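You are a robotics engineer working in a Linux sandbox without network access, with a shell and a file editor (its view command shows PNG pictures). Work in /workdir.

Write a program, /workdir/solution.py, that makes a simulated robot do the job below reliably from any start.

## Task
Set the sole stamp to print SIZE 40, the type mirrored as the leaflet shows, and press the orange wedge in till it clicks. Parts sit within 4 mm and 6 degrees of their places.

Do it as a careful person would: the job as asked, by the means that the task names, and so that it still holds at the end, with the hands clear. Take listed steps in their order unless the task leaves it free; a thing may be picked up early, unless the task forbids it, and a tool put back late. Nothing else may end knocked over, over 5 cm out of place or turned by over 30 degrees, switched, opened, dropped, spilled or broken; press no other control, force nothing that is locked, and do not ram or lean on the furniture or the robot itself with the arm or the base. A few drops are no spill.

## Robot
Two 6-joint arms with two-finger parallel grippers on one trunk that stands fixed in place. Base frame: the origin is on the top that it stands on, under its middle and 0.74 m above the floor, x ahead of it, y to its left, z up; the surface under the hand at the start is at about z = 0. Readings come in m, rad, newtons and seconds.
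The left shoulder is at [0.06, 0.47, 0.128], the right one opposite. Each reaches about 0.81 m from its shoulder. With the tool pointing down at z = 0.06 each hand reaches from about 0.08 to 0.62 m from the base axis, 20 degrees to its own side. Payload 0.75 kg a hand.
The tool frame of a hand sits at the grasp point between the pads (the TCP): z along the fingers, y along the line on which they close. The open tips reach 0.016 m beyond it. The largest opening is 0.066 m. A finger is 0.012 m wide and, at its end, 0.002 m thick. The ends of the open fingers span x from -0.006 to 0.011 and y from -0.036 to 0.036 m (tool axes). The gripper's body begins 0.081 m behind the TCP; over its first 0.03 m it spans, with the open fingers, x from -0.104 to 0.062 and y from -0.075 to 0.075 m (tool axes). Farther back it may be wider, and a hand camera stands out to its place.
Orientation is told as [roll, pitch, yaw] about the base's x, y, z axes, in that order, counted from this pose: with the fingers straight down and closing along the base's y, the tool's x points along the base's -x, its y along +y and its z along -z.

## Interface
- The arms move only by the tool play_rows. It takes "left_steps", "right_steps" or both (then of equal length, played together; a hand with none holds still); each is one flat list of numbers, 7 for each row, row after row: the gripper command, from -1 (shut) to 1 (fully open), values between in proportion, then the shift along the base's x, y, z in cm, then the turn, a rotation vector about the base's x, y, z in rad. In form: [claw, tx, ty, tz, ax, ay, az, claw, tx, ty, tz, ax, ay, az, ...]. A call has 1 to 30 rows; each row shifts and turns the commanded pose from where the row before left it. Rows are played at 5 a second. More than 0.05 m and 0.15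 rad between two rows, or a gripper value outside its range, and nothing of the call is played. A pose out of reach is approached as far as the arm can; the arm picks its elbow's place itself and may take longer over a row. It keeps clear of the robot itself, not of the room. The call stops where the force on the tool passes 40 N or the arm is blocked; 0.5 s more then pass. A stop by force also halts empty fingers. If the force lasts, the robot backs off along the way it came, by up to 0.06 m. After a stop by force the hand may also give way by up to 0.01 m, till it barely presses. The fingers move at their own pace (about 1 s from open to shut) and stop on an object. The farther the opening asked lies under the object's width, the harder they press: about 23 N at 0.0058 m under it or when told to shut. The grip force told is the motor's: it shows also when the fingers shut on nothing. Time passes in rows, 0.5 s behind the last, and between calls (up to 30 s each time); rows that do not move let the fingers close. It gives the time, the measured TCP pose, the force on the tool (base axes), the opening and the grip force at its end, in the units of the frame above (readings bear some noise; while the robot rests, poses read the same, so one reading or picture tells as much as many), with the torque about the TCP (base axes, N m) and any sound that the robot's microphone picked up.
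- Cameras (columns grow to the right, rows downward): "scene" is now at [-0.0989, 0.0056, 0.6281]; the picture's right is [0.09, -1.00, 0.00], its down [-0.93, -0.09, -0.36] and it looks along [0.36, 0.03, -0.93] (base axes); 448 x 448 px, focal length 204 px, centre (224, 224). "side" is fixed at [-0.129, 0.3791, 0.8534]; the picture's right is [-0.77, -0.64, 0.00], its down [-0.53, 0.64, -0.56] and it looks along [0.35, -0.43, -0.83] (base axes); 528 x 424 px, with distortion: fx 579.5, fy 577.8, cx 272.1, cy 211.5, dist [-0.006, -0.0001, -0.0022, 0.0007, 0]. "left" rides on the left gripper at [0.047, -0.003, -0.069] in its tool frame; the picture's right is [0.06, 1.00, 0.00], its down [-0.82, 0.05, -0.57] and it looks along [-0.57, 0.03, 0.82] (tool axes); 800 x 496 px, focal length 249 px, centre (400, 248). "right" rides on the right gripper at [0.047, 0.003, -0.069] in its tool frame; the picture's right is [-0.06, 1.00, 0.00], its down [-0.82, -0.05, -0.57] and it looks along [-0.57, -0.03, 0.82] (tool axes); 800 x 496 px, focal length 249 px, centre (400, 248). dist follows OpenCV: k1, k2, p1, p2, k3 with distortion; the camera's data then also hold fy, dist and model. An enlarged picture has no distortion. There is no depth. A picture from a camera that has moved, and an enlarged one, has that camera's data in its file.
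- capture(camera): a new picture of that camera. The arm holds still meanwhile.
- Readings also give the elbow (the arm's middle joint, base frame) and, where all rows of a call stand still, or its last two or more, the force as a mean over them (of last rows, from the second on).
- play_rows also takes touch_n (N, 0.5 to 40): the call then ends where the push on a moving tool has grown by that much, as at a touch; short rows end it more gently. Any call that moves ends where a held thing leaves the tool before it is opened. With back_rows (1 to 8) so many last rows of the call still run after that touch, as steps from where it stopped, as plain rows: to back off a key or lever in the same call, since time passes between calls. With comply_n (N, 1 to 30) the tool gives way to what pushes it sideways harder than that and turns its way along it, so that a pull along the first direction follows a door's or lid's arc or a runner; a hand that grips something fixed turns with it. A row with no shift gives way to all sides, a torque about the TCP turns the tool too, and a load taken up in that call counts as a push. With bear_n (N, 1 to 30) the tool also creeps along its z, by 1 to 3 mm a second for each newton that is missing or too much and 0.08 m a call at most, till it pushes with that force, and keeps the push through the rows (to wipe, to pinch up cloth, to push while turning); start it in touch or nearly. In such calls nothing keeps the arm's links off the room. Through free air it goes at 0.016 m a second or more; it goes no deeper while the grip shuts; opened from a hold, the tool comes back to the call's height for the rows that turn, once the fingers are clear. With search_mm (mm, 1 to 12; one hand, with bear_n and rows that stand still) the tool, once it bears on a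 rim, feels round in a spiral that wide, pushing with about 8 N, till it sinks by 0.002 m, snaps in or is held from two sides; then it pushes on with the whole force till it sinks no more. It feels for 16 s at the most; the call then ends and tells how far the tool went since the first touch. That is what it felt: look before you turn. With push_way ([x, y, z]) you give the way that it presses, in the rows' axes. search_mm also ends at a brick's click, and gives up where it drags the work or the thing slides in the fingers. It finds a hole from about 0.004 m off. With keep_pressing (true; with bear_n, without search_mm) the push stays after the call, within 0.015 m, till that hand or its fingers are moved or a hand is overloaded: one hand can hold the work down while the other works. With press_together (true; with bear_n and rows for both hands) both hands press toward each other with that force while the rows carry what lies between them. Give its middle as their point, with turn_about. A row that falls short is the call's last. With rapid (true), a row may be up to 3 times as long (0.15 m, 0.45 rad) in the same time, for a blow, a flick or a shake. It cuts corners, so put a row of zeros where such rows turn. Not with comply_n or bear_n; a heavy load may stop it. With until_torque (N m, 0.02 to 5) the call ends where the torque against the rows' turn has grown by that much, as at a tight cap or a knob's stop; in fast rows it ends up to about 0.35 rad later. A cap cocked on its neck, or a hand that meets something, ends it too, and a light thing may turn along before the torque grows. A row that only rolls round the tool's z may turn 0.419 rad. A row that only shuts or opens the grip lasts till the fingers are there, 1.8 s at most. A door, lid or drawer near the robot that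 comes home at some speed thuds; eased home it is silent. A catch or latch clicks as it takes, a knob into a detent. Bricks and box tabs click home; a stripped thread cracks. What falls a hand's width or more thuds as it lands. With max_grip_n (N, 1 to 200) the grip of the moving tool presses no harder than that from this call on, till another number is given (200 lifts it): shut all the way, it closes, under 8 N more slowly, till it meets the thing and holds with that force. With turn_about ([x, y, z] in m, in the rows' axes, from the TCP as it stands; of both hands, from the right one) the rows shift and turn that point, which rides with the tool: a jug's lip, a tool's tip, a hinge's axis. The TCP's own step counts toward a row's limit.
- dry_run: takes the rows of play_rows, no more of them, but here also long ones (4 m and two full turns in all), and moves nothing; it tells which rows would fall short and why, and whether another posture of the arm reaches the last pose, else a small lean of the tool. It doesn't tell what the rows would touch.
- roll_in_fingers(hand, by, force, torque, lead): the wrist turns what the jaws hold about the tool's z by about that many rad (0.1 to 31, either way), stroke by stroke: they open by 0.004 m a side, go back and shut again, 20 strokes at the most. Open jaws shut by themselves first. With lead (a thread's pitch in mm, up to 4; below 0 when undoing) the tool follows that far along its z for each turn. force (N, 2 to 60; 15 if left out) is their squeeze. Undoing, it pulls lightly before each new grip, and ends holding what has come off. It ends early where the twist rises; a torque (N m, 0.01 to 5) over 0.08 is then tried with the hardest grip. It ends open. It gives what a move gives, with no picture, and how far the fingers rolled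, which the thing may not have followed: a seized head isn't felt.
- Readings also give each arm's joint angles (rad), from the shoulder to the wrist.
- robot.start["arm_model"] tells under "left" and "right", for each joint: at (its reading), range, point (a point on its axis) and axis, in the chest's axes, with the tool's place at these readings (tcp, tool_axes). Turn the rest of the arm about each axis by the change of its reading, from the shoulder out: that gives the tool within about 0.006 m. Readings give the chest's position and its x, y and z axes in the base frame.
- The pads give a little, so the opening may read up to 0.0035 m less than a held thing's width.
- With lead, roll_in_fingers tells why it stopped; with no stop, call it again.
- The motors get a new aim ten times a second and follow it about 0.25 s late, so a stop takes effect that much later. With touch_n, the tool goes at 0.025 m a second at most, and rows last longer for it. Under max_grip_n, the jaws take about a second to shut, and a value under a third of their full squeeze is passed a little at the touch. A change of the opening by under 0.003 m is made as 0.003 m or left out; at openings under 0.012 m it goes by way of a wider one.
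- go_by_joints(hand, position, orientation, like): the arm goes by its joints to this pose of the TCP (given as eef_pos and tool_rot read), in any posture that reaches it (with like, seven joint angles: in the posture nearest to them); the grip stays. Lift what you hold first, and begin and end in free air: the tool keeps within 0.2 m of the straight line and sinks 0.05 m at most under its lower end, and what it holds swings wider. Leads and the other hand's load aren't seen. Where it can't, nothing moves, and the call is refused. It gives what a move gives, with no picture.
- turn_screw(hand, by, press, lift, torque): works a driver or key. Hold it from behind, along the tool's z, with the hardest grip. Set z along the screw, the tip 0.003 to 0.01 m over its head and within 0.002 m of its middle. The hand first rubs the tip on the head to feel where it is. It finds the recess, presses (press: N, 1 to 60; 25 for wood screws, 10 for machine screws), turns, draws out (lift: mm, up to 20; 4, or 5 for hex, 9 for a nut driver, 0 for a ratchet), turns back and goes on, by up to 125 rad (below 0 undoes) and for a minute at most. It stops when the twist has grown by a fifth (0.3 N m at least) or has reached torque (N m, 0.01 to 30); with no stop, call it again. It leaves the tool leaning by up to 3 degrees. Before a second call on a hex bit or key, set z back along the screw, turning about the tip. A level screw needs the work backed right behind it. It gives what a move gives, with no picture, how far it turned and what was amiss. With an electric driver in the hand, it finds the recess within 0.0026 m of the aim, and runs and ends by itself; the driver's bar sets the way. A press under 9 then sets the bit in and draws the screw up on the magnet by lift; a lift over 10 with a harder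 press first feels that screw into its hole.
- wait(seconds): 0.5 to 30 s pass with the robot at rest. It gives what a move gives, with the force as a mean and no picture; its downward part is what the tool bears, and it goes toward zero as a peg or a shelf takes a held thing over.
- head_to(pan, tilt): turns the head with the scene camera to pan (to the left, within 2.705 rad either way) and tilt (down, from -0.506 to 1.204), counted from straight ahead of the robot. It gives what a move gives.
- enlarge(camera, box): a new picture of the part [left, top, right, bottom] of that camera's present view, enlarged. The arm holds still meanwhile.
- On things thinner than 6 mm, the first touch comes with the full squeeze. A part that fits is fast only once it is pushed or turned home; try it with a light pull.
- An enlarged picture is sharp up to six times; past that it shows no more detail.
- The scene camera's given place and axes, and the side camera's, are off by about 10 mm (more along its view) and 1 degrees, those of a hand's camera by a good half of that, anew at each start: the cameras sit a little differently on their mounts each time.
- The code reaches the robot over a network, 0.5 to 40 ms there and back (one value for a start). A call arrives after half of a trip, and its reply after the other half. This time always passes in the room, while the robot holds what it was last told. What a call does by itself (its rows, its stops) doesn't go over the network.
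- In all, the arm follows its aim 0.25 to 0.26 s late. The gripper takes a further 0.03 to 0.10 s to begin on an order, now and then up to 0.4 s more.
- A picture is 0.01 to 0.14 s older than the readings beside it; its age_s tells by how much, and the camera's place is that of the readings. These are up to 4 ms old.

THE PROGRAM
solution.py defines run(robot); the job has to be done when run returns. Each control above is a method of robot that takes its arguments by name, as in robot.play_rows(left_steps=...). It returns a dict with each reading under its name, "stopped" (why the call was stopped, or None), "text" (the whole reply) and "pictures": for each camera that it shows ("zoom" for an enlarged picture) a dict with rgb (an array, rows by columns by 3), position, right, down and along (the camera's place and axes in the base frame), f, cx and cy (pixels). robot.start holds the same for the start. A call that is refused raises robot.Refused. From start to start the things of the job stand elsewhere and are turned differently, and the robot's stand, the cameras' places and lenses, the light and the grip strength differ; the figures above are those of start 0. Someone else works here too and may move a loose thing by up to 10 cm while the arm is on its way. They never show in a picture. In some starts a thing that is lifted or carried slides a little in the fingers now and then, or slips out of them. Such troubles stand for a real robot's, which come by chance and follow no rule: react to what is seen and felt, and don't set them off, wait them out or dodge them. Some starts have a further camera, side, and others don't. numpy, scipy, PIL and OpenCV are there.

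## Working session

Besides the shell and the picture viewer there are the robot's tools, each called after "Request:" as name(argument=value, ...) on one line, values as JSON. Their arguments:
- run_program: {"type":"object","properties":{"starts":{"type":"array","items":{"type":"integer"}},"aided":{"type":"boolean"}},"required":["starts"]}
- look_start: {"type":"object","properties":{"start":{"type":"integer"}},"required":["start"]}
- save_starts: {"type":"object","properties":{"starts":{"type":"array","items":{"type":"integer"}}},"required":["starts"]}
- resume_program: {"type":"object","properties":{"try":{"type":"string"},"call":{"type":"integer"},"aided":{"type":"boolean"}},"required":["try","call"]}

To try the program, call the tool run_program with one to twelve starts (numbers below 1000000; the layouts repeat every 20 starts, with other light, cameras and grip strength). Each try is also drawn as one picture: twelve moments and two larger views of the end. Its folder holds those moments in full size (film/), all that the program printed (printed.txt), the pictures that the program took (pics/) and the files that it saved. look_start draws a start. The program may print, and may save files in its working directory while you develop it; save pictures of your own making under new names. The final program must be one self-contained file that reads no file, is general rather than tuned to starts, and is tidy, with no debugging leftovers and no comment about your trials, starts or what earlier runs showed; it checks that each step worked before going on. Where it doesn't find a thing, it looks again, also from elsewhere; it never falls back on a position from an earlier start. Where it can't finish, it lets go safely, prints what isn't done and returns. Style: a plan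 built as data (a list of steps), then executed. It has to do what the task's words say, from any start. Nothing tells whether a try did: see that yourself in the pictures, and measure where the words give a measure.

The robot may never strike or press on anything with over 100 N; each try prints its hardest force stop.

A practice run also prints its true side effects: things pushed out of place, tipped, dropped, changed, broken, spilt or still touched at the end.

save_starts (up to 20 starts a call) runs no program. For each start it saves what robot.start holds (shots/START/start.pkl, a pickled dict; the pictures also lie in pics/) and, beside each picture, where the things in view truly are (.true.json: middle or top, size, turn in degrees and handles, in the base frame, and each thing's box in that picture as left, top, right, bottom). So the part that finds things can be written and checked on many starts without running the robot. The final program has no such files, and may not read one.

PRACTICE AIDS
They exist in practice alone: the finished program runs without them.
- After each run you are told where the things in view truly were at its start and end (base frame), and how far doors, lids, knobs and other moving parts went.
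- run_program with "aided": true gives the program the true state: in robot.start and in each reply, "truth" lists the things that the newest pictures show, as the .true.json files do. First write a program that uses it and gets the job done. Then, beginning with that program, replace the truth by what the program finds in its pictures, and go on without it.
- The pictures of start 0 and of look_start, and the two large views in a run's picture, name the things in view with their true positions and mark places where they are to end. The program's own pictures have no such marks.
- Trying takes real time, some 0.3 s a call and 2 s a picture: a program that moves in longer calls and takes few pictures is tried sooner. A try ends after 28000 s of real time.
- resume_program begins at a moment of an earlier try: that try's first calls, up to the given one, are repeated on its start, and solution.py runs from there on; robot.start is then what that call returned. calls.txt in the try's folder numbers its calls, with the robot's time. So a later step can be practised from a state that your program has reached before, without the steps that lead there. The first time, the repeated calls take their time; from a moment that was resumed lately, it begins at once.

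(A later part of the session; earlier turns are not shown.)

```bash
cd /workdir && cat src/c_edges.py src/d_arm.py
```

```text
# ---------------------------------------------------------------- fitting models to pictures

def camera_pose(picture):
    axes = np.column_stack([picture["right"], picture["down"], picture["along"]])
    return pose(Rotation.from_matrix(axes).as_matrix(), picture["position"])


class Shot:
    """A picture with its pinhole camera, and the bodies that may cover parts of it."""

    def __init__(self, picture, camera=None, covers=()):
        self.camera = camera_pose(picture) if camera is None else camera
        self.covers = list(covers)
        self.f = float(picture["f"])
        self.centre = np.array([picture["cx"], picture["cy"]], float) - 0.5
        self.rgb = cv2.GaussianBlur(np.asarray(picture["rgb"], np.float32), (0, 0), 0.7)
        self.log = np.log(self.rgb + 8)
        self.size = np.array(self.rgb.shape[1::-1])

    @property
    def eye(self):
        return self.camera[:3, 3]

    def project(self, points):
        local = (np.asarray(points) - self.eye) @ self.camera[:3, :3]
        return local[..., :2] / np.maximum(local[..., 2:], 1e-3) * self.f + self.centre

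    def rays(self, pixels):
        flat = (np.asarray(pixels, float) - self.centre) / self.f
        return np.concatenate([flat, np.ones_like(flat[..., :1])], axis=-1) @ self.camera[:3, :3].T

    def on_level(self, pixels, height):
        rays = self.rays(pixels)
        return self.eye + rays * (height - self.eye[2]) / np.minimum(rays[..., 2:], -1e-3)

    def scale_at(self, point):
        """Pixels to a metre at that point."""
        return self.f / max((point - self.eye) @ self.camera[:3, 2], 1e-3)

    def inside(self, pixels, border=3):
        return np.all((pixels > border) & (pixels < self.size - 1 - border), axis=-1)

    def silhouette(self, solids, T, grow=0.0):
        """The mask of what these solids cover, grown by so many metres."""
        mask = np.zeros(self.size[::-1], np.uint8)
        width = int(2 * grow * self.scale_at(T[:3, 3]) + 0.5)
        for solid in solids:
            pixels = np.clip(self.project(apply(T, solid.corners)), -1e4, 1e4)
            hull = cv2.convexHull(np.round(16 * pixels).astype(np.int32))
            cv2.fillConvexPoly(mask, hull, 1, shift=4)
            if width:
                cv2.polylines(mask, [hull], True, 1, min(width, 200), shift=4)
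        return mask > 0

    def shows(self, points, others=()):
        seen = self.inside(self.project(points))
        for solid, T, margin in self.covers + list(others):
            back = inv(T)
            seen &= ~solid.hides(apply(back, self.eye), apply(back, points), margin)
        return seen


def enlarged(robot, name, lens, camera, point, zoom, covers=()):
    """An enlarged shot round a point; lens is any whole picture of that camera."""
    local = apply(inv(camera), point)
    size = np.array(np.shape(lens["rgb"])[1::-1])
    half = size / (2 * zoom)
    middle = np.clip(local[:2] / local[2] * lens["f"] + (lens["cx"], lens["cy"]), half, size - half)
    reply = robot.enlarge(camera=name, box=[float(v) for v in (*(middle - half), *(middle + half))])
    return Shot(reply["pictures"]["zoom"], camera, covers)


def sample(image, pixels):
    """Values of an image at a two-dimensional array of pixels."""
    return cv2.remap(image, pixels.astype(np.float32), None, cv2.INTER_LINEAR,
                     borderMode=cv2.BORDER_REPLICATE)


class Outline:
    """Points along those edges of a model that a shot shows."""

    def __init__(self, shot, model, T, others=(), count=260):
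        lines = model.lines(apply(inv(T), shot.eye))
        ends = np.array([line[:2] for line in lines])
        lengths = np.linalg.norm(np.diff(shot.project(apply(T, ends)), axis=1)[:, 0], axis=1)
        lengths = np.minimum(lengths, 900)
        numbers = np.maximum((lengths / max(lengths.sum() / count, 2.0)).astype(int), lengths > 5)
        line = np.repeat(np.arange(len(lines)), numbers)
        along = np.concatenate([(np.arange(n) + 1) / (n + 1) for n in numbers])
        points = ends[line, 0] + (ends[line, 1] - ends[line, 0]) * along[:, None]
        self.expected = len(points)
        keep = shot.shows(apply(T, points), others) if len(points) else np.zeros(0, bool)
        self.line, self.points = line[keep], points[keep]
        self.tangents = unit(ends[:, 1] - ends[:, 0])[self.line]
        self.outward = np.array([item[2] for item in lines], float)[self.line]
        self.cues = np.array([(0, 0, 0) if item[3] is None else item[3] for item in lines],
                             np.float32)[self.line]
        self.shot = shot

    def pixels(self, T):
        """The points in the picture, and the outward normals of their edges."""
        def place(points):
            return self.shot.project(apply(T, points))
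        at = place(self.points)
        way = unit(place(self.points + 1e-4 * self.tangents) - at)
        normals = np.column_stack([-way[:, 1], way[:, 0]])
        flip = np.sum(normals * (place(self.points + 1e-4 * self.outward) - at), axis=1) < 0
        return at, np.where(flip[:, None], -normals, normals)

    def strength(self, steps):
        """From 0 to 1: how well colour steps (points, any, 3) agree with the cues."""
        cued = -np.einsum("nsc,nc->ns", steps, self.cues)
        value = np.where(self.cues.any(axis=1)[:, None], cued, np.linalg.norm(steps, axis=2))
        return np.maximum(value, 0) / (np.maximum(value, 0) + 0.12)

    def trace(self, T, reach):
        """Where each point's edge lies in the picture, within reach pixels of the model's."""
        at, normals = self.pixels(T)
        offsets = np.arange(-int(reach) - 3, int(reach) + 4, dtype=float)
        grid = at[:, None] + normals[:, None] * offsets[None, :, None]
        sideways = np.column_stack([normals[:, 1], -normals[:, 0]])[:, None]
        spread = 2.0 if np.ptp(at, axis=0).max() > 90 else 1.0
        profile = sum(sample(self.shot.rgb, grid + k * spread * sideways) for k in (-1, 0, 1)) / 3
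        slope = profile[:, 2:] - profile[:, :-2]
        logs = np.log(profile + 8)
        strength = self.strength(logs[:, 2:] - logs[:, :-2])
        sharp = np.linalg.norm(slope, axis=2)
        peak = (sharp[:, 1:-1] >= sharp[:, 2:]) & (sharp[:, 1:-1] > sharp[:, :-2])
        strength = np.maximum.reduce([strength[:, 1:-1], strength[:, 2:], strength[:, :-2]]) * peak
        offsets = offsets[2:-2]
        best = np.argmax(strength ** 2 * np.exp(-(offsets / reach) ** 2), axis=1)
        rows = np.arange(len(at))
        before, top, after = (sharp[rows, best + k] for k in range(3))
        fine = np.clip(0.5 * (before - after) / np.minimum(before - 2 * top + after, -1e-6), -1, 1)
        return at + normals * (offsets[best] + fine)[:, None], normals, strength[rows, best]


@dataclass
class Fit:
    T: np.ndarray
    support: float = 0.0
    seen: float = 0.0
    stretch: float = 1.0
    covariance: np.ndarray = None


def stiffness(shift, turn):
    """The weights of a prior with these spreads (each one value or three, in base axes)."""
    return np.diag(1 / np.r_[np.broadcast_to(shift, 3), np.broadcast_to(turn, 3)])


def stretched(T, factor):
    return T @ np.diag([factor, 1, 1, 1])


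def refine(shot, model, T, prior, reaches=(6, 4, 3, 2, 2), others=(), stretchy=False, anchor=None):
    """Move a model from T on, held to anchor by the prior, till its edges lie on the picture's."""
    anchor = T if anchor is None else anchor
    factor = 1.0
    hold = np.zeros((7, 7))
    hold[:6, :6], hold[6, 6] = prior.T @ prior, 1 / (0.25 if stretchy else 1e-5) ** 2
    for reach in reaches:
        outline = Outline(shot, model, T, others)
        if len(outline.points) < 12:
            return Fit(T)
        targets, normals, strength = outline.trace(stretched(T, factor), reach)
        trust = np.clip((strength - 0.2) / 0.4, 0, 1) / np.sqrt(np.bincount(outline.line)[outline.line])
        for _ in range(3):
            points = apply(stretched(T, factor), outline.points)
            local = (points - shot.eye) @ shot.camera[:3, :3]
            miss = np.sum((shot.project(points) - targets) * normals, axis=1)
            inward = -np.sum(normals * local[:, :2], axis=1) / local[:, 2]
            pull = np.column_stack([normals, inward]) * shot.f / local[:, 2:] @ shot.camera[:3, :3].T
            J = np.column_stack([pull, np.cross(points - T[:3, 3], pull),
                                 pull @ T[:3, 0] * outline.points[:, 0]])
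            weight = trust / (1 + (miss / (0.3 * reach)) ** 2) ** 2 / 0.5 ** 2
            normal = J.T @ (J * weight[:, None]) + hold
            away = np.r_[difference(T, anchor), factor - 1]
            step = -np.linalg.solve(normal, J.T @ (weight * miss) + hold @ away)
            T, factor = nudged(T, step[:6]), factor + step[6]
    miss = np.sum((outline.pixels(stretched(T, factor))[0] - targets) * normals, axis=1)
    tolerance = max(0.7, 0.12 * MM * shot.scale_at(T[:3, 3]))
    found = np.clip((strength - 0.15) / 0.25, 0, 1) * np.exp(-0.5 * (miss / tolerance) ** 2)
    return Fit(T, float(found.mean()), len(found) / outline.expected, factor, np.linalg.inv(normal)[:6, :6])


def sweep(shot, model, T, radius, turn, zoom, others=(), keep=3):
    """The poses near T, up to radius aside, at which a model's edges meet most colour steps."""
    outline = Outline(shot, model, T, others, count=130)
    if len(outline.points) < 12:
        return []
    at, normals = outline.pixels(T)
    span = radius * shot.scale_at(T[:3, 3])
    extent = np.ptp(at, axis=0).max() / 2
    cell = max(1.5, span / 16, extent / 70)
    blurred = cv2.GaussianBlur(shot.log, (0, 0), 0.6 * cell)
    ticks = np.arange(-np.ceil(span / cell), np.ceil(span / cell) + 1) * cell
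    shifts = np.stack(np.meshgrid(ticks, ticks), axis=-1).reshape(-1, 2)
    middle = apply(T, outline.points.mean(axis=0))
    sight = middle - shot.eye

    def steps_of(limit):
        n = min(int(limit * extent / (2 * cell) + 0.5), 2)
        return np.linspace(-limit, limit, 2 * n + 1) if n else [0.0]

    found = []
    for spin, farther in itertools.product(steps_of(turn), steps_of(zoom)):
        moved = pose(rot(unit(sight) * spin), middle + sight * farther) @ pose(p=-middle) @ T
        at, normals = outline.pixels(moved)
        grid = at[:, None] + shifts[None]
        step = cell * normals[:, None]
        strength = outline.strength(sample(blurred, grid + step) - sample(blurred, grid - step))
        score = (strength ** 2).mean(axis=0).reshape(len(ticks), -1).astype(np.float32)
        peaks = np.flatnonzero(score == cv2.dilate(score, np.ones((3, 3))))
        found += [(score.flat[k], shifts[k], moved) for k in peaks]
    chosen = []
    for _, shift, moved in sorted(found, key=lambda item: -item[0]):
        if all(norm(shift - other) > 2.5 * cell for other, _ in chosen):
            chosen.append((shift, moved))
            if len(chosen) == keep:
                break
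    centre = shot.project(middle)
    return [(pose(turn_onto(sight, shot.rays(centre + shift)), shot.eye) @ pose(p=-shot.eye) @ moved, cell)
            for shift, moved in chosen]


def locate(shot, model, T, prior, radius, turn=3 * DEG, zoom=0.04, others=(), keep=3):
    """The best fit of a model that is expected within radius of T."""
    best = Fit(T)
    for start, cell in sweep(shot, model, T, radius, turn, zoom, others, keep):
        wide = max(3.0 * cell, 5)
        fit = refine(shot, model, start, prior, (wide, wide, 0.6 * wide, 0.3 * wide + 1.5, 2.5, 2),
                     others, anchor=T)
        if fit.support > best.support:
            best = fit
        if best.support > 0.8:
            break
    return best


# ---------------------------------------------------------------- the arms

class Trouble(Exception):
    """Something did not go as expected; the step that meets it looks again and tries anew."""


def turn(axis, a):
    """A rotation about the y (1) or z (2) axis."""
    c, s = np.cos(a), np.sin(a)
    return np.array([[c, 0, s], [0, 1, 0], [-s, 0, c]] if axis == 1 else [[c, -s, 0], [s, c, 0], [0, 0, 1]])


FINGERS_DOWN = np.diag([-1.0, 1.0, -1.0])


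class Linkage:
    """The geometry of one arm, with the errors of its joint readings and of its camera's mount.

    The joints are: base, shoulder, elbow, forearm roll, wrist pitch, tool roll.
    """

    UPPER_ARM, FOREARM, HAND = np.array([0.05955, 0, 0.3]), 0.3, 0.1997
    LOW = np.array([-2.9, -1.7, 0.55, -2.2, 0.25, -3.0])
    HIGH = np.array([2.9, 1.17, 2.9, 2.2, 2.14, 3.0])
    ERROR_SPREAD = np.r_[0.012, 0.012, 0.012, 0.04, 0.04, 0.04, 0.012, 0.012, [0.006] * 3, [0.012] * 3]

    def __init__(self, shoulder):
        self.shoulder = shoulder
        self.errors = np.zeros(len(self.ERROR_SPREAD))
        self.nominal_mount = np.eye(4)

    def frames(self, q):
        """The poses of the forearm, from the elbow on, and of the tool."""
        upper = turn(2, q[0]) @ turn(1, q[1])
        fore = upper @ turn(1, q[2])
        hand = fore @ turn(2, q[3]) @ turn(1, q[4]) @ turn(2, q[5])
        elbow = self.shoulder + upper @ self.UPPER_ARM
        return pose(fore, elbow), pose(hand, elbow + fore[:, 2] * self.FOREARM + hand[:, 2] * self.HAND)

    def nominal_joints(self, T):
        wrist = T[:3, 3] - T[:3, 2] * self.HAND - self.shoulder
        length, crank = norm(self.UPPER_ARM), np.arctan2(self.UPPER_ARM[0], self.UPPER_ARM[2])
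        cosine = (wrist @ wrist - length ** 2 - self.FOREARM ** 2) / (2 * length * self.FOREARM)
        bend = np.arccos(np.clip(cosine, -1, 1))
        base = np.arctan2(wrist[1], wrist[0])
        lift = (np.arctan2(np.hypot(*wrist[:2]), wrist[2]) - crank
                - np.arctan2(self.FOREARM * np.sin(bend), length + self.FOREARM * np.cos(bend)))
        M = (turn(2, base) @ turn(1, lift + bend + crank)).T @ T[:3, :3]
        return np.array([base, lift, bend + crank, np.arctan2(M[1, 2], M[0, 2]),
                         np.arccos(np.clip(M[2, 2], -1, 1)), np.arctan2(M[2, 1], -M[2, 0])])

    def levers(self, q):
        """How far out the weight hangs from the shoulder and from the elbow."""
        fore = self.FOREARM * np.sin(q[1] + q[2])
        return np.array([1.23 * (turn(1, q[1]) @ self.UPPER_ARM)[0] + fore, fore])

    def misreading(self, q, errors):
        return errors[:6] + np.r_[0, errors[6:8] * self.levers(q), 0, 0, 0]

    def tool(self, q, errors=None):
        """Where the tool truly is when the joints read q."""
        return self.frames(q + self.misreading(q, self.errors if errors is None else errors))[1]

    def camera(self, q, errors):
        return self.tool(q, errors) @ nudged(self.nominal_mount, errors[8:])

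    def joints(self, T, spare=0.0):
        """The readings at which the tool truly is at T, or None if that is not within reach."""
        q = self.nominal_joints(T)
        q = q - self.misreading(q, self.errors)
        return q if np.all(q > self.LOW + spare) and np.all(q < self.HIGH - spare) else None

    def line(self, start, goal, step):
        """The joint readings, row by row, of a straight move of the tool, or None if that is out of reach."""
        change = difference(goal, start)
        count = int(max(norm(change[:3]) / step, norm(change[3:]) / 0.06)) + 1
        path = [self.joints(nudged(start, change * (k + 1) / count), -0.04) for k in range(count)]
        return None if any(q is None for q in path) else path

    def swing(self, start, goal):
        """The joint readings, row by row, of an eased move straight through joint space."""
        for count in itertools.count(int(np.abs(goal - start).max() / 0.11) + 2):
            ease = np.linspace(0, 1, count + 1)
            ease -= 0.1 * np.sin(2 * np.pi * ease)
            path = [start + (goal - start) * share for share in ease]
            steps = [difference(b, a) for a, b in itertools.pairwise(map(self.tool, path))]
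            if all(norm(step[:3]) < 0.03 and norm(step[3:]) < 0.11 for step in steps):
                return path[1:]


def finger_solids(T, gap):
    return [(solid, shifted(T, T[:3, 1] * side * gap / 2)) for side in FINGERS for solid in FINGERS[side]]


class Arm(Linkage):
    """Moves one arm, leading each joint's aim by its sag and its friction, and takes its pictures."""

    WIDEST = 66 * MM
    SLACK = np.array([4.7, 11.0, 8.0, 1.5, 3.0, 6.5]) * 1e-3
    STILL = np.array([0.8, 1.2, 1.2, 2.5, 2.5, 3.0]) * 1e-3
    SCATTER = np.array([1.2, 2.5, 3.0, 2.0, 5.0, 2.0]) * 1e-3

    def __init__(self, robot, side):
        start = robot.start
        super().__init__(np.array(start["chest position"]) + start["arm_model"][side]["point"][1])
        self.robot, self.side = robot, side
        self.home = pose(FINGERS_DOWN, self.shoulder * (1, 0.9, 0) + (0.16, 0, 0.28))
        self.read(start)
        self.lens = start["pictures"][side]
        self.nominal_mount = inv(self.frames(self.q)[1]) @ camera_pose(self.lens)
        self.opening, self.held_width, self.clicks = self.WIDEST, None, 0
        self.aim, self.aim_known = self.frames(self.q - self.sag(self.q))[1], True
        self.lag = np.column_stack([np.zeros(6), self.SLACK])
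        self.lag_variance = np.array([np.diag([0.01, 0.3 * slack]) ** 2 for slack in self.SLACK])

    def read(self, reply):
        R = Rotation.from_euler("xyz", reply[self.side + "_tool_rot"]).as_matrix() @ FINGERS_DOWN
        self.q = self.nominal_joints(pose(R, reply[self.side + "_eef_pos"]))
        self.gap = reply[self.side + "_finger_gap"]
        self.reply = reply

    @property
    def T(self):
        return self.tool(self.q)

    def sag(self, q):
        return np.r_[0, (0.043, 0.022) * self.levers(q), 0, 0, 0]

    def play(self, aims, **options):
        """Command these tool poses, one to a row."""
        for first in range(0, len(aims), 30):
            rows = []
            for aim in aims[first:first + 30]:
                step = difference(aim, self.aim)
                rows += [2 * self.opening / self.WIDEST - 1, *(100 * step[:3]), *step[3:]]
                self.aim = aim
            self.read(self.robot.play_rows(**{self.side + "_steps": [float(v) for v in rows]}, **options))
            self.clicks += bool(re.search("heard:.*(snap|click)", self.reply["text"]))
            if self.reply["stopped"]:
                self.aim, self.aim_known = self.frames(self.q)[1], False
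                raise Trouble(f"the {self.side} arm stopped: {self.reply['stopped']}")
            if self.held_width and not -4.5 * MM < self.gap - self.held_width < 2 * MM:
                raise Trouble(f"the {self.side} fingers do not hold their load as they should")

    def bear(self, force):
        """Push along the fingers with this force for a moment."""
        self.aim_known = False
        self.play([self.aim] * 12, bear_n=force)

    def back_off(self, height):
        """Draw the fingertips up to a height; this shows the commanded pose again after a push or a stop."""
        start = self.q
        height = max(height, apply(self.T, FINGERTIP)[2] + 15 * MM)
        for _ in range(3):
            rise = height - apply(self.T, FINGERTIP)[2]
            if rise > 3 * MM:
                self.play([shifted(self.aim, step * Z) for step in np.arange(8 * MM, rise + 20 * MM, 8 * MM)])
        sense = np.sign(self.q - start) * (np.abs(self.q - start) > 2 * self.STILL)
        self.aim = self.frames(self.q - self.sag(self.q) + self.lag[:, 0] + self.lag[:, 1] * sense)[1]
        self.aim_known = True
        self.lag_variance[:, 0, 0] += 0.005 ** 2

    def follow(self, path, free=True):
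        """Go through these joint readings; in free air, learn from the end how the joints lag."""
        start, reached, sense, aims = self.q, self.q, np.zeros(6), []
        for q in path:
            moves = np.abs(q - reached) > np.where(sense * (q - reached) > 0, 0, self.STILL)
            sense = np.where(moves, np.sign(q - reached), sense)
            reached = np.where(moves, q, reached)
            aims.append(reached - self.sag(q) + self.lag[:, 0] + self.lag[:, 1] * sense)
        self.play([self.frames(aim)[1] for aim in aims])
        if free:
            self.learn(aims[-1] + self.sag(self.q) - self.q, sense, self.q - start)

    def learn(self, lags, sense, moved):
        """A Kalman step for each joint: it lags by a bias plus its slack in the way that it went."""
        self.lag_variance[:, 0, 0] += (0.012 * min(norm(moved), 1)) ** 2 + 0.0005 ** 2
        for j, (lag, P) in enumerate(zip(self.lag, self.lag_variance)):
            H = np.array([1, sense[j]])
            surprise = lags[j] - H @ lag
            if sense[j] and (moved[j] * sense[j] > 2 * self.STILL[j] or surprise * sense[j] > 0):
                gain = P @ H / (H @ P @ H + self.SCATTER[j] ** 2)
                lag += gain * surprise
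                P -= np.outer(gain, H @ P)
        self.lag[:, 1] = np.clip(self.lag[:, 1], 0.3 * self.SLACK, 2.2 * self.SLACK)

    def glide(self, goal, step=6 * MM, free=True):
        """Move the tool along a straight line."""
        path = self.line(self.T, goal, step)
        if path is None:
            raise Trouble(f"the {self.side} arm cannot reach along its way")
        self.follow(path + path[-1:], free)

    def settle(self, goal, sideways=1 * MM, upward=1.5 * MM, tries=3):
        """Glide to a pose, and again while the tool is farther from it than this."""
        for _ in range(tries):
            miss = self.miss(goal)
            if norm(miss[:2]) < sideways and abs(miss[2]) < upward and norm(miss[3:]) < 1.5 * DEG:
                break
            self.glide(goal)

    def miss(self, goal):
        return difference(self.T @ pose(p=FINGERTIP), goal @ pose(p=FINGERTIP))

    def open_to(self, opening, held_width=None):
        """Move the fingers; with held_width, every move from here on checks that they hold something so wide."""
        self.opening, self.held_width = min(opening, self.WIDEST), held_width
        self.play([self.aim] * 2)

    def look(self, point, zoom):
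        """A picture of the hand's camera, enlarged round a point, with the fingers as its covers."""
        covers = [(solid, T, 0.7 * MM) for solid, T in finger_solids(self.T, self.gap)]
        return enlarged(self.robot, self.side, self.lens, self.camera(self.q, self.errors), point, zoom, covers)


class Head:
    """The scene camera, turned to the work, with the errors of its given pose."""

    ERROR_SPREAD = np.r_[[0.012] * 3, [1 * DEG] * 3]
    q = None

    def __init__(self, robot):
        self.robot = robot
        robot.head_to(pan=0.0, tilt=1.0)
        self.lens = robot.capture(camera="scene")["pictures"]["scene"]
        self.errors = np.zeros(6)

    def camera(self, q, errors):
        return nudged(camera_pose(self.lens), errors)

    def look(self, point, half_angle):
        zoom = np.clip(np.shape(self.lens["rgb"])[0] / (2 * half_angle * self.lens["f"]), 1, 6)
        return enlarged(self.robot, "scene", self.lens, self.camera(None, self.errors), point, zoom)
```

```bash
cd /workdir && cat src/e_landmarks.py src/f_pieces.py src/g_world.py
```

```text
# ---------------------------------------------------------------- colours and landmarks

def hues(shot):
    """Masks of what is brass, orange, brown and dark grey in a shot."""
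    level = shot.log.mean(axis=2)
    pale = (np.ptp(shot.log, axis=2) < 0.3) & (level > np.percentile(level, 60))
    white = np.median(shot.log[pale], axis=0) if pale.mean() > 0.02 else np.full(3, level.max())
    red, green, blue = cv2.GaussianBlur(shot.log - white, (0, 0), 0.7).transpose(2, 0, 1)
    orange = red - green > 0.46
    brass = ~orange & (green - blue > 0.22 + 0.8 * (red - green))
    brown = ~orange & ~brass & (red - blue > 0.27)
    table_level = max(0, np.median(green[brown]) + 0.8) if brown.mean() > 0.3 else 0
    grey = (red - blue < 0.2) & (green < table_level - 0.36)
    return {"brass": brass, "orange": orange, "brown": brown, "grey": grey}


def morph(mask, operation, width):
    size = 2 * int(width / 2) + 1
    kernel = cv2.getStructuringElement(cv2.MORPH_ELLIPSE, (size, size))
    return cv2.morphologyEx(mask.astype(np.uint8), operation, kernel) > 0


def slabs(shot, mask, height, size):
    """Level poses, turned every way that fits, of the blobs that are about as large as this rectangle."""
    scale = shot.scale_at(shot.on_level(shot.centre, 0))
    mask = morph(morph(mask, cv2.MORPH_CLOSE, 0.012 * scale), cv2.MORPH_OPEN, 0.02 * scale)
    for contour in cv2.findContours(mask.astype(np.uint8), cv2.RETR_LIST, cv2.CHAIN_APPROX_NONE)[0]:
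        middle, sides, degrees = cv2.minAreaRect(shot.on_level(contour[:, 0], height)[:, :2].astype(np.float32))
        for quarter in range(4):
            if np.abs(np.roll(sides, quarter) - size).max() < 0.04:
                yield level_pose(*middle, height, (degrees + 90 * quarter) * DEG)


LEVEL_PRIOR = stiffness((0.03, 0.03, 0.015), (1.5 * DEG, 1.5 * DEG, 10 * DEG))


def find_slabs(shot, model, mask, size):
    """The fits of a holder or a board in a shot, best first."""
    fits = [locate(shot, model, T, LEVEL_PRIOR, 0.02, 6 * DEG, keep=2)
            for T in slabs(shot, mask, model.height, size)]
    kept = []
    for fit in sorted(fits, key=lambda fit: -fit.support):
        if fit.support > 0.5 and all(norm(fit.T[:2, 3] - other.T[:2, 3]) > 0.05 for other in kept):
            kept.append(fit)
    return kept


def find_leaflet(shot):
    """The leaflet's fit, from a search of the table's far half for its outline."""
    blurred = cv2.GaussianBlur(shot.log.mean(axis=2), (0, 0), 2)
    slope = np.dstack([cv2.Sobel(blurred, cv2.CV_32F, *order) / 8 for order in ((1, 0), (0, 1))])
    places = np.mgrid[0.2:0.65:0.008, -0.3:0.3:0.008, 0:1].reshape(3, -1).T
    outline = Outline(shot, LEAFLET, level_pose(0.4, 0, 0, -90 * DEG), count=60)
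    starts = []
    for yaw in np.arange(-125, -54, 2.5) * DEG:
        normals = outline.pixels(level_pose(0.4, 0, 0, yaw))[1]
        points = outline.points @ rot(Z * yaw).T
        steps = np.abs(np.einsum("psc,sc->ps", sample(slope, shot.project(places[:, None] + points)), normals))
        scores = (steps / (steps + 0.03)).mean(axis=1)
        starts.append((scores.max(), level_pose(*places[scores.argmax()], yaw)))
    fits = [refine(shot, LEAFLET, T, LEVEL_PRIOR, (8, 6, 4, 3, 2))
            for _, T in sorted(starts, key=lambda start: -start[0])[:4]]
    return max(fits, key=lambda fit: fit.support)


# ---------------------------------------------------------------- telling the pieces apart

@dataclass
class Reading:
    """One way to understand what a shot shows: this part at this pose."""

    part: Part
    T: np.ndarray
    score: float


KINDS = {"brass": [part for part in PARTS.values() if len(part.strokes)],
         "orange": [PARTS["wedge"]], "grey": [PARTS["spacer"]]}
BLANKS = {"brass": [Body(block((-half, -11, -13), (half, 11, 13)).corners, BRASS) for half in (6, 7.8, 9.6)],
          "orange": [Body(PARTS["wedge"].corners * (1, 1, end), ORANGE) for end in (1, -1)],
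          "grey": [Body(PARTS["spacer"].solids[0].corners, None)]}
QUARTER_TURNS = sorted((pose(np.round(R)) for R in Rotation.create_group("O").as_matrix()), key=np.trace)[::-1]
LEVELS = (0, BOARD.height, HOLDER.height - HOLDER.slot[2], HOLDER.tab.high[2] + HOLDER.height, HOLDER.height)


def kind_of(part):
    return next(kind for kind, parts in KINDS.items() if part in parts)


def upward(T):
    """The signed axis of a block that points up most nearly."""
    k = np.argmax(np.abs(T[2, :3]))
    return np.eye(3)[k] * np.sign(T[2, k])


def lean(T):
    return angle(T[:3, :3] @ upward(T), Z)


def levelled(T):
    return pose(turn_onto(T[:3, :3] @ upward(T), Z) @ T[:3, :3], T[:3, 3])


def lowest(solid, T):
    return apply(T, solid.corners)[:, 2].min()


def alike(part, A, B, within=25 * DEG):
    """Whether two poses turn a part the same way, as far as that can matter."""
    relative = A[:3, :3].T @ B[:3, :3]
    sideways = abs(relative[0, 0]) if part.two_way else relative[0, 0]
    return min(sideways, relative[2, 2]) > np.cos(within)


def come_to_rest(solid, T, eye, floor):
    """T moved along the line of sight to the lowest level on which the solid can lie."""
    sight = T[:3, 3] - eye
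    for level in LEVELS:
        resting = shifted(T, sight * (level - lowest(solid, T)) / sight[2])
        inner = apply(resting, solid.corners * (1 - 3 * MM / solid.high))
        if np.all(floor(inner) < inner[:, 2]):
            break
    return resting


def leaning(T, floor):
    """T as it would lean on a step of the floor beside it, or None where the floor is even."""
    ring = np.array([rot(Z * a) @ X for a in np.arange(0, 360, 15) * DEG])
    rise = floor(T[:3, 3] + 18 * MM * ring) @ ring
    return nudged(T, np.r_[0, 0, 0, unit(np.cross(rise, Z)) * 20 * DEG]) if norm(rise) > 5 * MM else None


def rest_prior(tilt=1 * DEG):
    return stiffness((0.02, 0.02, 2 * MM), (tilt, tilt, 20 * DEG))


def glyph_mismatch(shot, part, T, others=()):
    """How badly the thin dark marks on a type's faces agree with its glyph, from 0 to 1."""
    eye = apply(inv(T), shot.eye)
    grid = np.mgrid[-1:1:21j, -1:1:21j].reshape(2, -1).T
    wrong = total = 1e-9
    for axis in range(3):
        side = np.sign(eye[axis])
        points = np.insert(grid, axis, side, axis=1) * (part.size / 2 - 1.3 * MM * (np.arange(3) != axis))
        sight = unit(eye - points.mean(axis=0))
        shown = shot.shows(apply(T, points), others)
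        if side * sight[axis] < 0.2 or shown.sum() < 40:
            continue
        level = sample(shot.log, shot.project(apply(T, points))[None])[0, :, :2].mean(axis=1)
        bright = np.percentile(level[shown], 80)
        level = np.where(shown, np.minimum(level, bright), bright).reshape(21, 21)
        reach = 3.2 * MM / (side * sight[axis]) / np.delete(part.size / 20, axis)
        around = cv2.morphologyEx(level, cv2.MORPH_CLOSE, np.ones(2 * reach.astype(int) + 1))
        points, dark = points[shown], np.clip(((around - level).ravel()[shown] - 0.15) / 0.35, 0, 1)
        expected = np.zeros(len(points))
        if axis == 2 and side > 0:
            flat = [p - (p @ sight)[..., None] * sight for p in (points, *part.strokes.transpose(1, 0, 2))]
            blur = 0.3 * MM + 1.5 / shot.scale_at(T[:3, 3])
            expected = np.clip(0.5 + (part.STROKE - segment_distance(*flat).min(axis=1)) / blur, 0, 1)
        weight = 1.0 if axis == 2 else 0.4
        wrong += weight * np.sum((dark - expected) ** 2)
        total += weight * len(points)
    return wrong / total


def read_box(shot, kind, size, T, prior, others=()):
    """The readings, best first, of a block of about this size at T."""
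    found = []
    step = np.clip(1.2 * MM * shot.scale_at(T[:3, 3]), 2.5, 7)
    for part in KINDS[kind]:
        tried = []
        for quarter in QUARTER_TURNS:
            start = T @ quarter
            fits = np.abs(np.abs(quarter[:3, :3]) @ part.size - size).max() < 3.2 * MM
            if fits and not any(alike(part, start, other) for other in tried):
                tried.append(start)
                fit = refine(shot, part, start, prior, (step, 0.6 * step, 2), others)
                marks = glyph_mismatch(shot, part, fit.T, others) if kind == "brass" else 0
                found.append(Reading(part, fit.T, fit.support - 2 * marks))
    return sorted(found, key=lambda reading: -reading.score)


def silhouette_starts(shot, kind, votes, point):
    """Blocks near a point, lying every way, whose silhouettes gather most votes."""
    zoom, centre = 1.2 / MM / shot.scale_at(point), shot.project(point)
    patch = cv2.warpAffine(votes, np.column_stack([zoom * np.eye(2), 48 - zoom * centre]), (97, 97))
    starts = []
    for R in (np.eye(3), rot(X * np.pi / 2), rot(Y * np.pi / 2)):
        tried = []
        for blank, yaw in itertools.product(BLANKS[kind], np.arange(0, 180, 10) * DEG):
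            T = pose(rot(Z * yaw) @ R, point)
            corners = 16 * (zoom * (shot.project(apply(T, blank.corners)) - centre) + 30)
            template = cv2.fillConvexPoly(np.zeros((61, 61), np.float32),
                                          cv2.convexHull(corners.astype(np.int32)), 1, shift=4)
            _, score, _, where = cv2.minMaxLoc(cv2.matchTemplate(patch, template, cv2.TM_CCORR))
            T[:3, 3] = shot.on_level(centre + (np.array(where) - 18) / zoom, point[2])
            tried.append((score, yaw, blank, T))
        kept = []
        for start in sorted(tried, key=lambda start: -start[0]):
            if len(kept) < 4 and all(abs(wrap(2 * (start[1] - other[1]))) > 30 * DEG for other in kept):
                kept.append(start)
        starts += kept
    best = max(start[0] for start in starts)
    return [(blank, T) for score, _, blank, T in starts if score > 0.7 * best]


def read_blob(shot, kind, votes, point, floor, others=()):
    """The readings, best first, of the piece that a blob of votes round a point shows."""
    step = np.clip(2.5 * MM * shot.scale_at(point), 4, 14)
    boxes = []
    for blank, flat in silhouette_starts(shot, kind, votes, point):
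        for T, tilt in ((flat, 1 * DEG), (leaning(flat, floor), 12 * DEG)):
            if T is not None:
                fit = refine(shot, blank, come_to_rest(blank, T, shot.eye, floor), rest_prior(tilt),
                             (step, step, 0.6 * step, 0.4 * step, 2), others, stretchy=kind == "brass")
                if T is flat or lean(fit.T) > 8 * DEG:
                    boxes.append((fit.support, 2 * blank.high * (fit.stretch, 1, 1), tilt,
                                  come_to_rest(blank, fit.T, shot.eye, floor)))
    found, tried = [], []
    for support, size, tilt, T in sorted(boxes, key=lambda box: -box[0]):
        shape = T[:3, :3] * size @ T[:3, :3].T
        if support > 0.3 and len(tried) < 3 and all(np.abs(shape - other).max() > 1.2 * MM for other in tried):
            tried.append(shape)
            found += read_box(shot, kind, size, T, rest_prior(tilt), others)
    for reading in found:
        reading.score -= 0.08 * (lean(reading.T) > 6 * DEG)
    return sorted(found, key=lambda reading: -reading.score)


def thickest(shot, mask, least=3.3 * MM):
    """The point over the table at which a mask is thickest, or None where it is too thin for a piece."""
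    depth = cv2.distanceTransform(np.pad(mask, 1).astype(np.uint8), cv2.DIST_L2, 3)[1:-1, 1:-1]
    _, radius, _, pixel = cv2.minMaxLoc(depth)
    point = shot.on_level(np.array(pixel), 0.015)
    return point if radius > least * shot.scale_at(point) else None


def piece_masks(shot, point):
    """The masks of the three kinds of piece, with the glyphs filled in at the scale of that point."""
    masks = hues(shot)
    masks["brass"] = morph(masks["brass"], cv2.MORPH_CLOSE, 4 * MM * shot.scale_at(point))
    return {kind: masks[kind] for kind in KINDS}


def specks(mask, area):
    """The mask without its blobs of more than this area."""
    _, labels, stats, _ = cv2.connectedComponentsWithStats(morph(mask, cv2.MORPH_OPEN, 3).astype(np.uint8))
    return (labels > 0) & (stats[labels, cv2.CC_STAT_AREA] < area)


def seems_there(shot, masks, piece):
    """Whether a piece's upper face shows in its colour, or lies outside the shot."""
    up = upward(piece.T)
    points = (box_corners(-piece.model.size, piece.model.size) * (1 - abs(up)) / 5 + up * piece.model.size / 2)
    pixels = shot.project(apply(piece.T, points))
    mask = masks[kind_of(piece.model)].astype(np.float32)
    return not shot.inside(pixels).all() or sample(mask, pixels[None]).mean() > 0.55


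# ---------------------------------------------------------------- what is where

@dataclass(eq=False)
class Thing:
    model: object
    T: np.ndarray

    def move_to(self, T):
        self.T = T


def on_table(model, T):
    return level_pose(*T[:2, 3], model.height, heading(T))


class Piece(Thing):
    """A loose block with all the readings that it may have; model and T are those of the likeliest."""

    def __init__(self, readings):
        super().__init__(readings[0].part, readings[0].T)
        self.readings, self.looks = readings, 0

    def move_to(self, T):
        motion = T @ inv(self.T)
        for reading in self.readings:
            reading.T = motion @ reading.T
        self.T = T

    def score(self, part):
        return max((reading.score for reading in self.readings if reading.part is part), default=-1.0)

    def lead(self):
        """By how much its name beats any other."""
        return self.score(self.model) - max(self.score(part) for part in PARTS.values() if part is not self.model)

    def take_name(self, part):
        best = max((reading for reading in self.readings if reading.part is part), key=lambda reading: reading.score)
        self.model, self.T = part, best.T

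    def take_readings(self, readings):
        """Take new readings, marking down those that the earlier ones spoke against; a tie changes nothing."""
        best = max(old.score for old in self.readings)
        for new in readings:
            earlier = [old.score for old in self.readings if old.part is new.part and alike(new.part, old.T, new.T)]
            new.score += 0.6 * max(max(earlier, default=0) - best, -0.3)
            new.score += 0.04 * (new.part is self.model and alike(new.part, self.T, new.T))
        self.readings = readings
        self.take_name(max(readings, key=lambda reading: reading.score).part)


class World:
    CLEAR_LEAD = 0.15
    UNCALIBRATED = 30 * MM

    def __init__(self):
        self.holder = self.leaflet = None
        self.boards, self.pieces = [], []
        self.doubt = self.UNCALIBRATED

    def floor(self, points):
        """The heights of the table, the boards or the holder under these points."""
        heights = np.zeros(len(points))
        for thing in (self.holder, *self.boards):
            local = apply(inv(thing.T), points)[:, :2]
            for solid in thing.model.solids:
                over = np.all((local > solid.low[:2]) & (local < solid.high[:2]), axis=1)
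                heights = np.maximum(heights, over * (thing.model.height + solid.high[2]))
        return heights

    def obstacles(self, without=None):
        tall = [(solid, np.eye(4)) for solid in ROBOT] + [(solid, self.leaflet.T) for solid in LEAFLET.solids]
        return Obstacles([Placed(TABLE, np.eye(4))]
                         + [Placed(solid, T, 12 * MM + self.doubt) for solid, T in tall]
                         + [Placed(solid, thing.T) for thing in (self.holder, *self.boards, *self.pieces)
                            if thing is not without for solid in thing.model.solids])

    def covers(self, thing):
        """The bodies near a thing that may hide parts of it."""
        near = [(piece.model, piece.T, 0.3 * MM) for piece in self.pieces
                if piece is not thing and norm(piece.T[:3, 3] - thing.T[:3, 3]) < 0.13]
        if isinstance(thing.model, Part):
            near += [(solid, other.T, -0.8 * MM) for other in (self.holder, *self.boards)
                     if norm(other.T[:3, 3] - thing.T[:3, 3]) < 0.16 for solid in other.model.solids]
        return near

    def at_holder(self, piece):
        return self.floor(piece.T[None, :3, 3])[0] > BOARD.height

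    def in_holder(self, piece):
        return inv(self.holder.T) @ piece.T

    def in_slot(self):
        return [piece for piece in self.pieces if lowest(piece.model, self.in_holder(piece)) < -3 * MM
                and np.all(np.abs(self.in_holder(piece)[:2, 3]) < HOLDER.slot[:2])]

    def move_holder(self, T):
        """The holder takes along what stands in its slot."""
        riders = [(piece, self.in_holder(piece)) for piece in self.in_slot()]
        self.holder.T = T
        for piece, relative in riders:
            piece.move_to(self.holder.T @ relative)

    def name_pieces(self):
        """Share out the names so that no two pieces bear the same."""
        parts = list(PARTS.values())
        scores = np.array([[piece.score(part) for part in parts] for piece in self.pieces]).reshape(-1, len(parts))
        for row, column in zip(*linear_sum_assignment(scores, maximize=True)):
            if scores[row, column] > -1:
                self.pieces[row].take_name(parts[column])

    def piece(self, name):
        named = [piece for piece in self.pieces if piece.model.name == name]
        return max(named, key=lambda piece: piece.score(piece.model), default=None)

    def sure_of(self, piece):
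        """Whether no reading comes near that would have the piece handled otherwise."""
        taken = [other.model for other in self.pieces if other is not piece and other.lead() > self.CLEAR_LEAD]
        spins = [np.eye(4)] if upward(piece.T)[2] else [np.eye(4), pose(rot(Z * np.pi))]
        rivals = [reading.score for reading in piece.readings
                  if reading.part not in taken + [piece.model] or reading.part is piece.model
                  and not any(alike(piece.model, piece.T @ spin, reading.T) for spin in spins)]
        return piece.score(piece.model) - max(rivals, default=-1) > self.CLEAR_LEAD


# ---------------------------------------------------------------- calibration

@dataclass
class Sighting:
    """A fit of a landmark, or of the fingers if thing is None, made with the camera assumed to be there."""

    viewer: object
    q: np.ndarray
    thing: Thing
    camera: np.ndarray
    T: np.ndarray
    weights: np.ndarray


class Calibration:
    """Finds the errors of the arms and the cameras, and the landmarks' places, that suit all sightings."""

    def __init__(self):
        self.sightings = []

    def add(self, viewer, thing, shot, fit):
        sway = np.vstack([np.cross(np.eye(3), fit.T[:3, 3] - shot.eye).T, np.eye(3)])
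        wobble = 0.004 if thing is not None and viewer.q is not None else 0.0005
        floor = np.diag(np.r_[[0.4 * MM if thing else 0.15 * MM] * 3, [0.002] * 3] ** 2)
        weights = np.linalg.inv(np.linalg.cholesky(fit.covariance + wobble ** 2 * sway @ sway.T + floor))
        self.sightings.append(Sighting(viewer, viewer.q, thing, shot.camera, fit.T, weights))

    def solve(self):
        """Update all errors and places; gives the worst sighting's misfit, in units of its own spread."""
        viewers = list(dict.fromkeys(seen.viewer for seen in self.sightings))
        things = list(dict.fromkeys(seen.thing for seen in self.sightings if seen.thing))
        blocks = [viewer.errors for viewer in viewers] + [(*thing.T[:2, 3], heading(thing.T)) for thing in things]
        cuts = np.cumsum([len(values) for values in blocks])[:-1]

        def unpack(x):
            values = np.split(x, cuts)
            places = [level_pose(*place[:2], thing.model.height, place[2])
                      for thing, place in zip(things, values[len(viewers):])]
            return dict(zip(viewers, values)), dict(zip(things, places))

        def misfits(x):
            errors, places = unpack(x)
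            rows = []
            for seen in self.sightings:
                own = errors[seen.viewer]
                T = places[seen.thing] if seen.thing else seen.viewer.tool(seen.q, own)
                rows.append(seen.weights @ difference(seen.camera @ inv(seen.viewer.camera(seen.q, own)) @ T, seen.T))
            return np.concatenate(rows + [errors[viewer] / viewer.ERROR_SPREAD for viewer in viewers])

        solution = least_squares(misfits, np.concatenate(blocks), method="lm", ftol=1e-3)
        errors, places = unpack(solution.x)
        for viewer in viewers:
            viewer.errors = errors[viewer]
        for thing in things:
            thing.T = places[thing]
        return np.linalg.norm(solution.fun[:6 * len(self.sightings)].reshape(-1, 6), axis=1).max()
```

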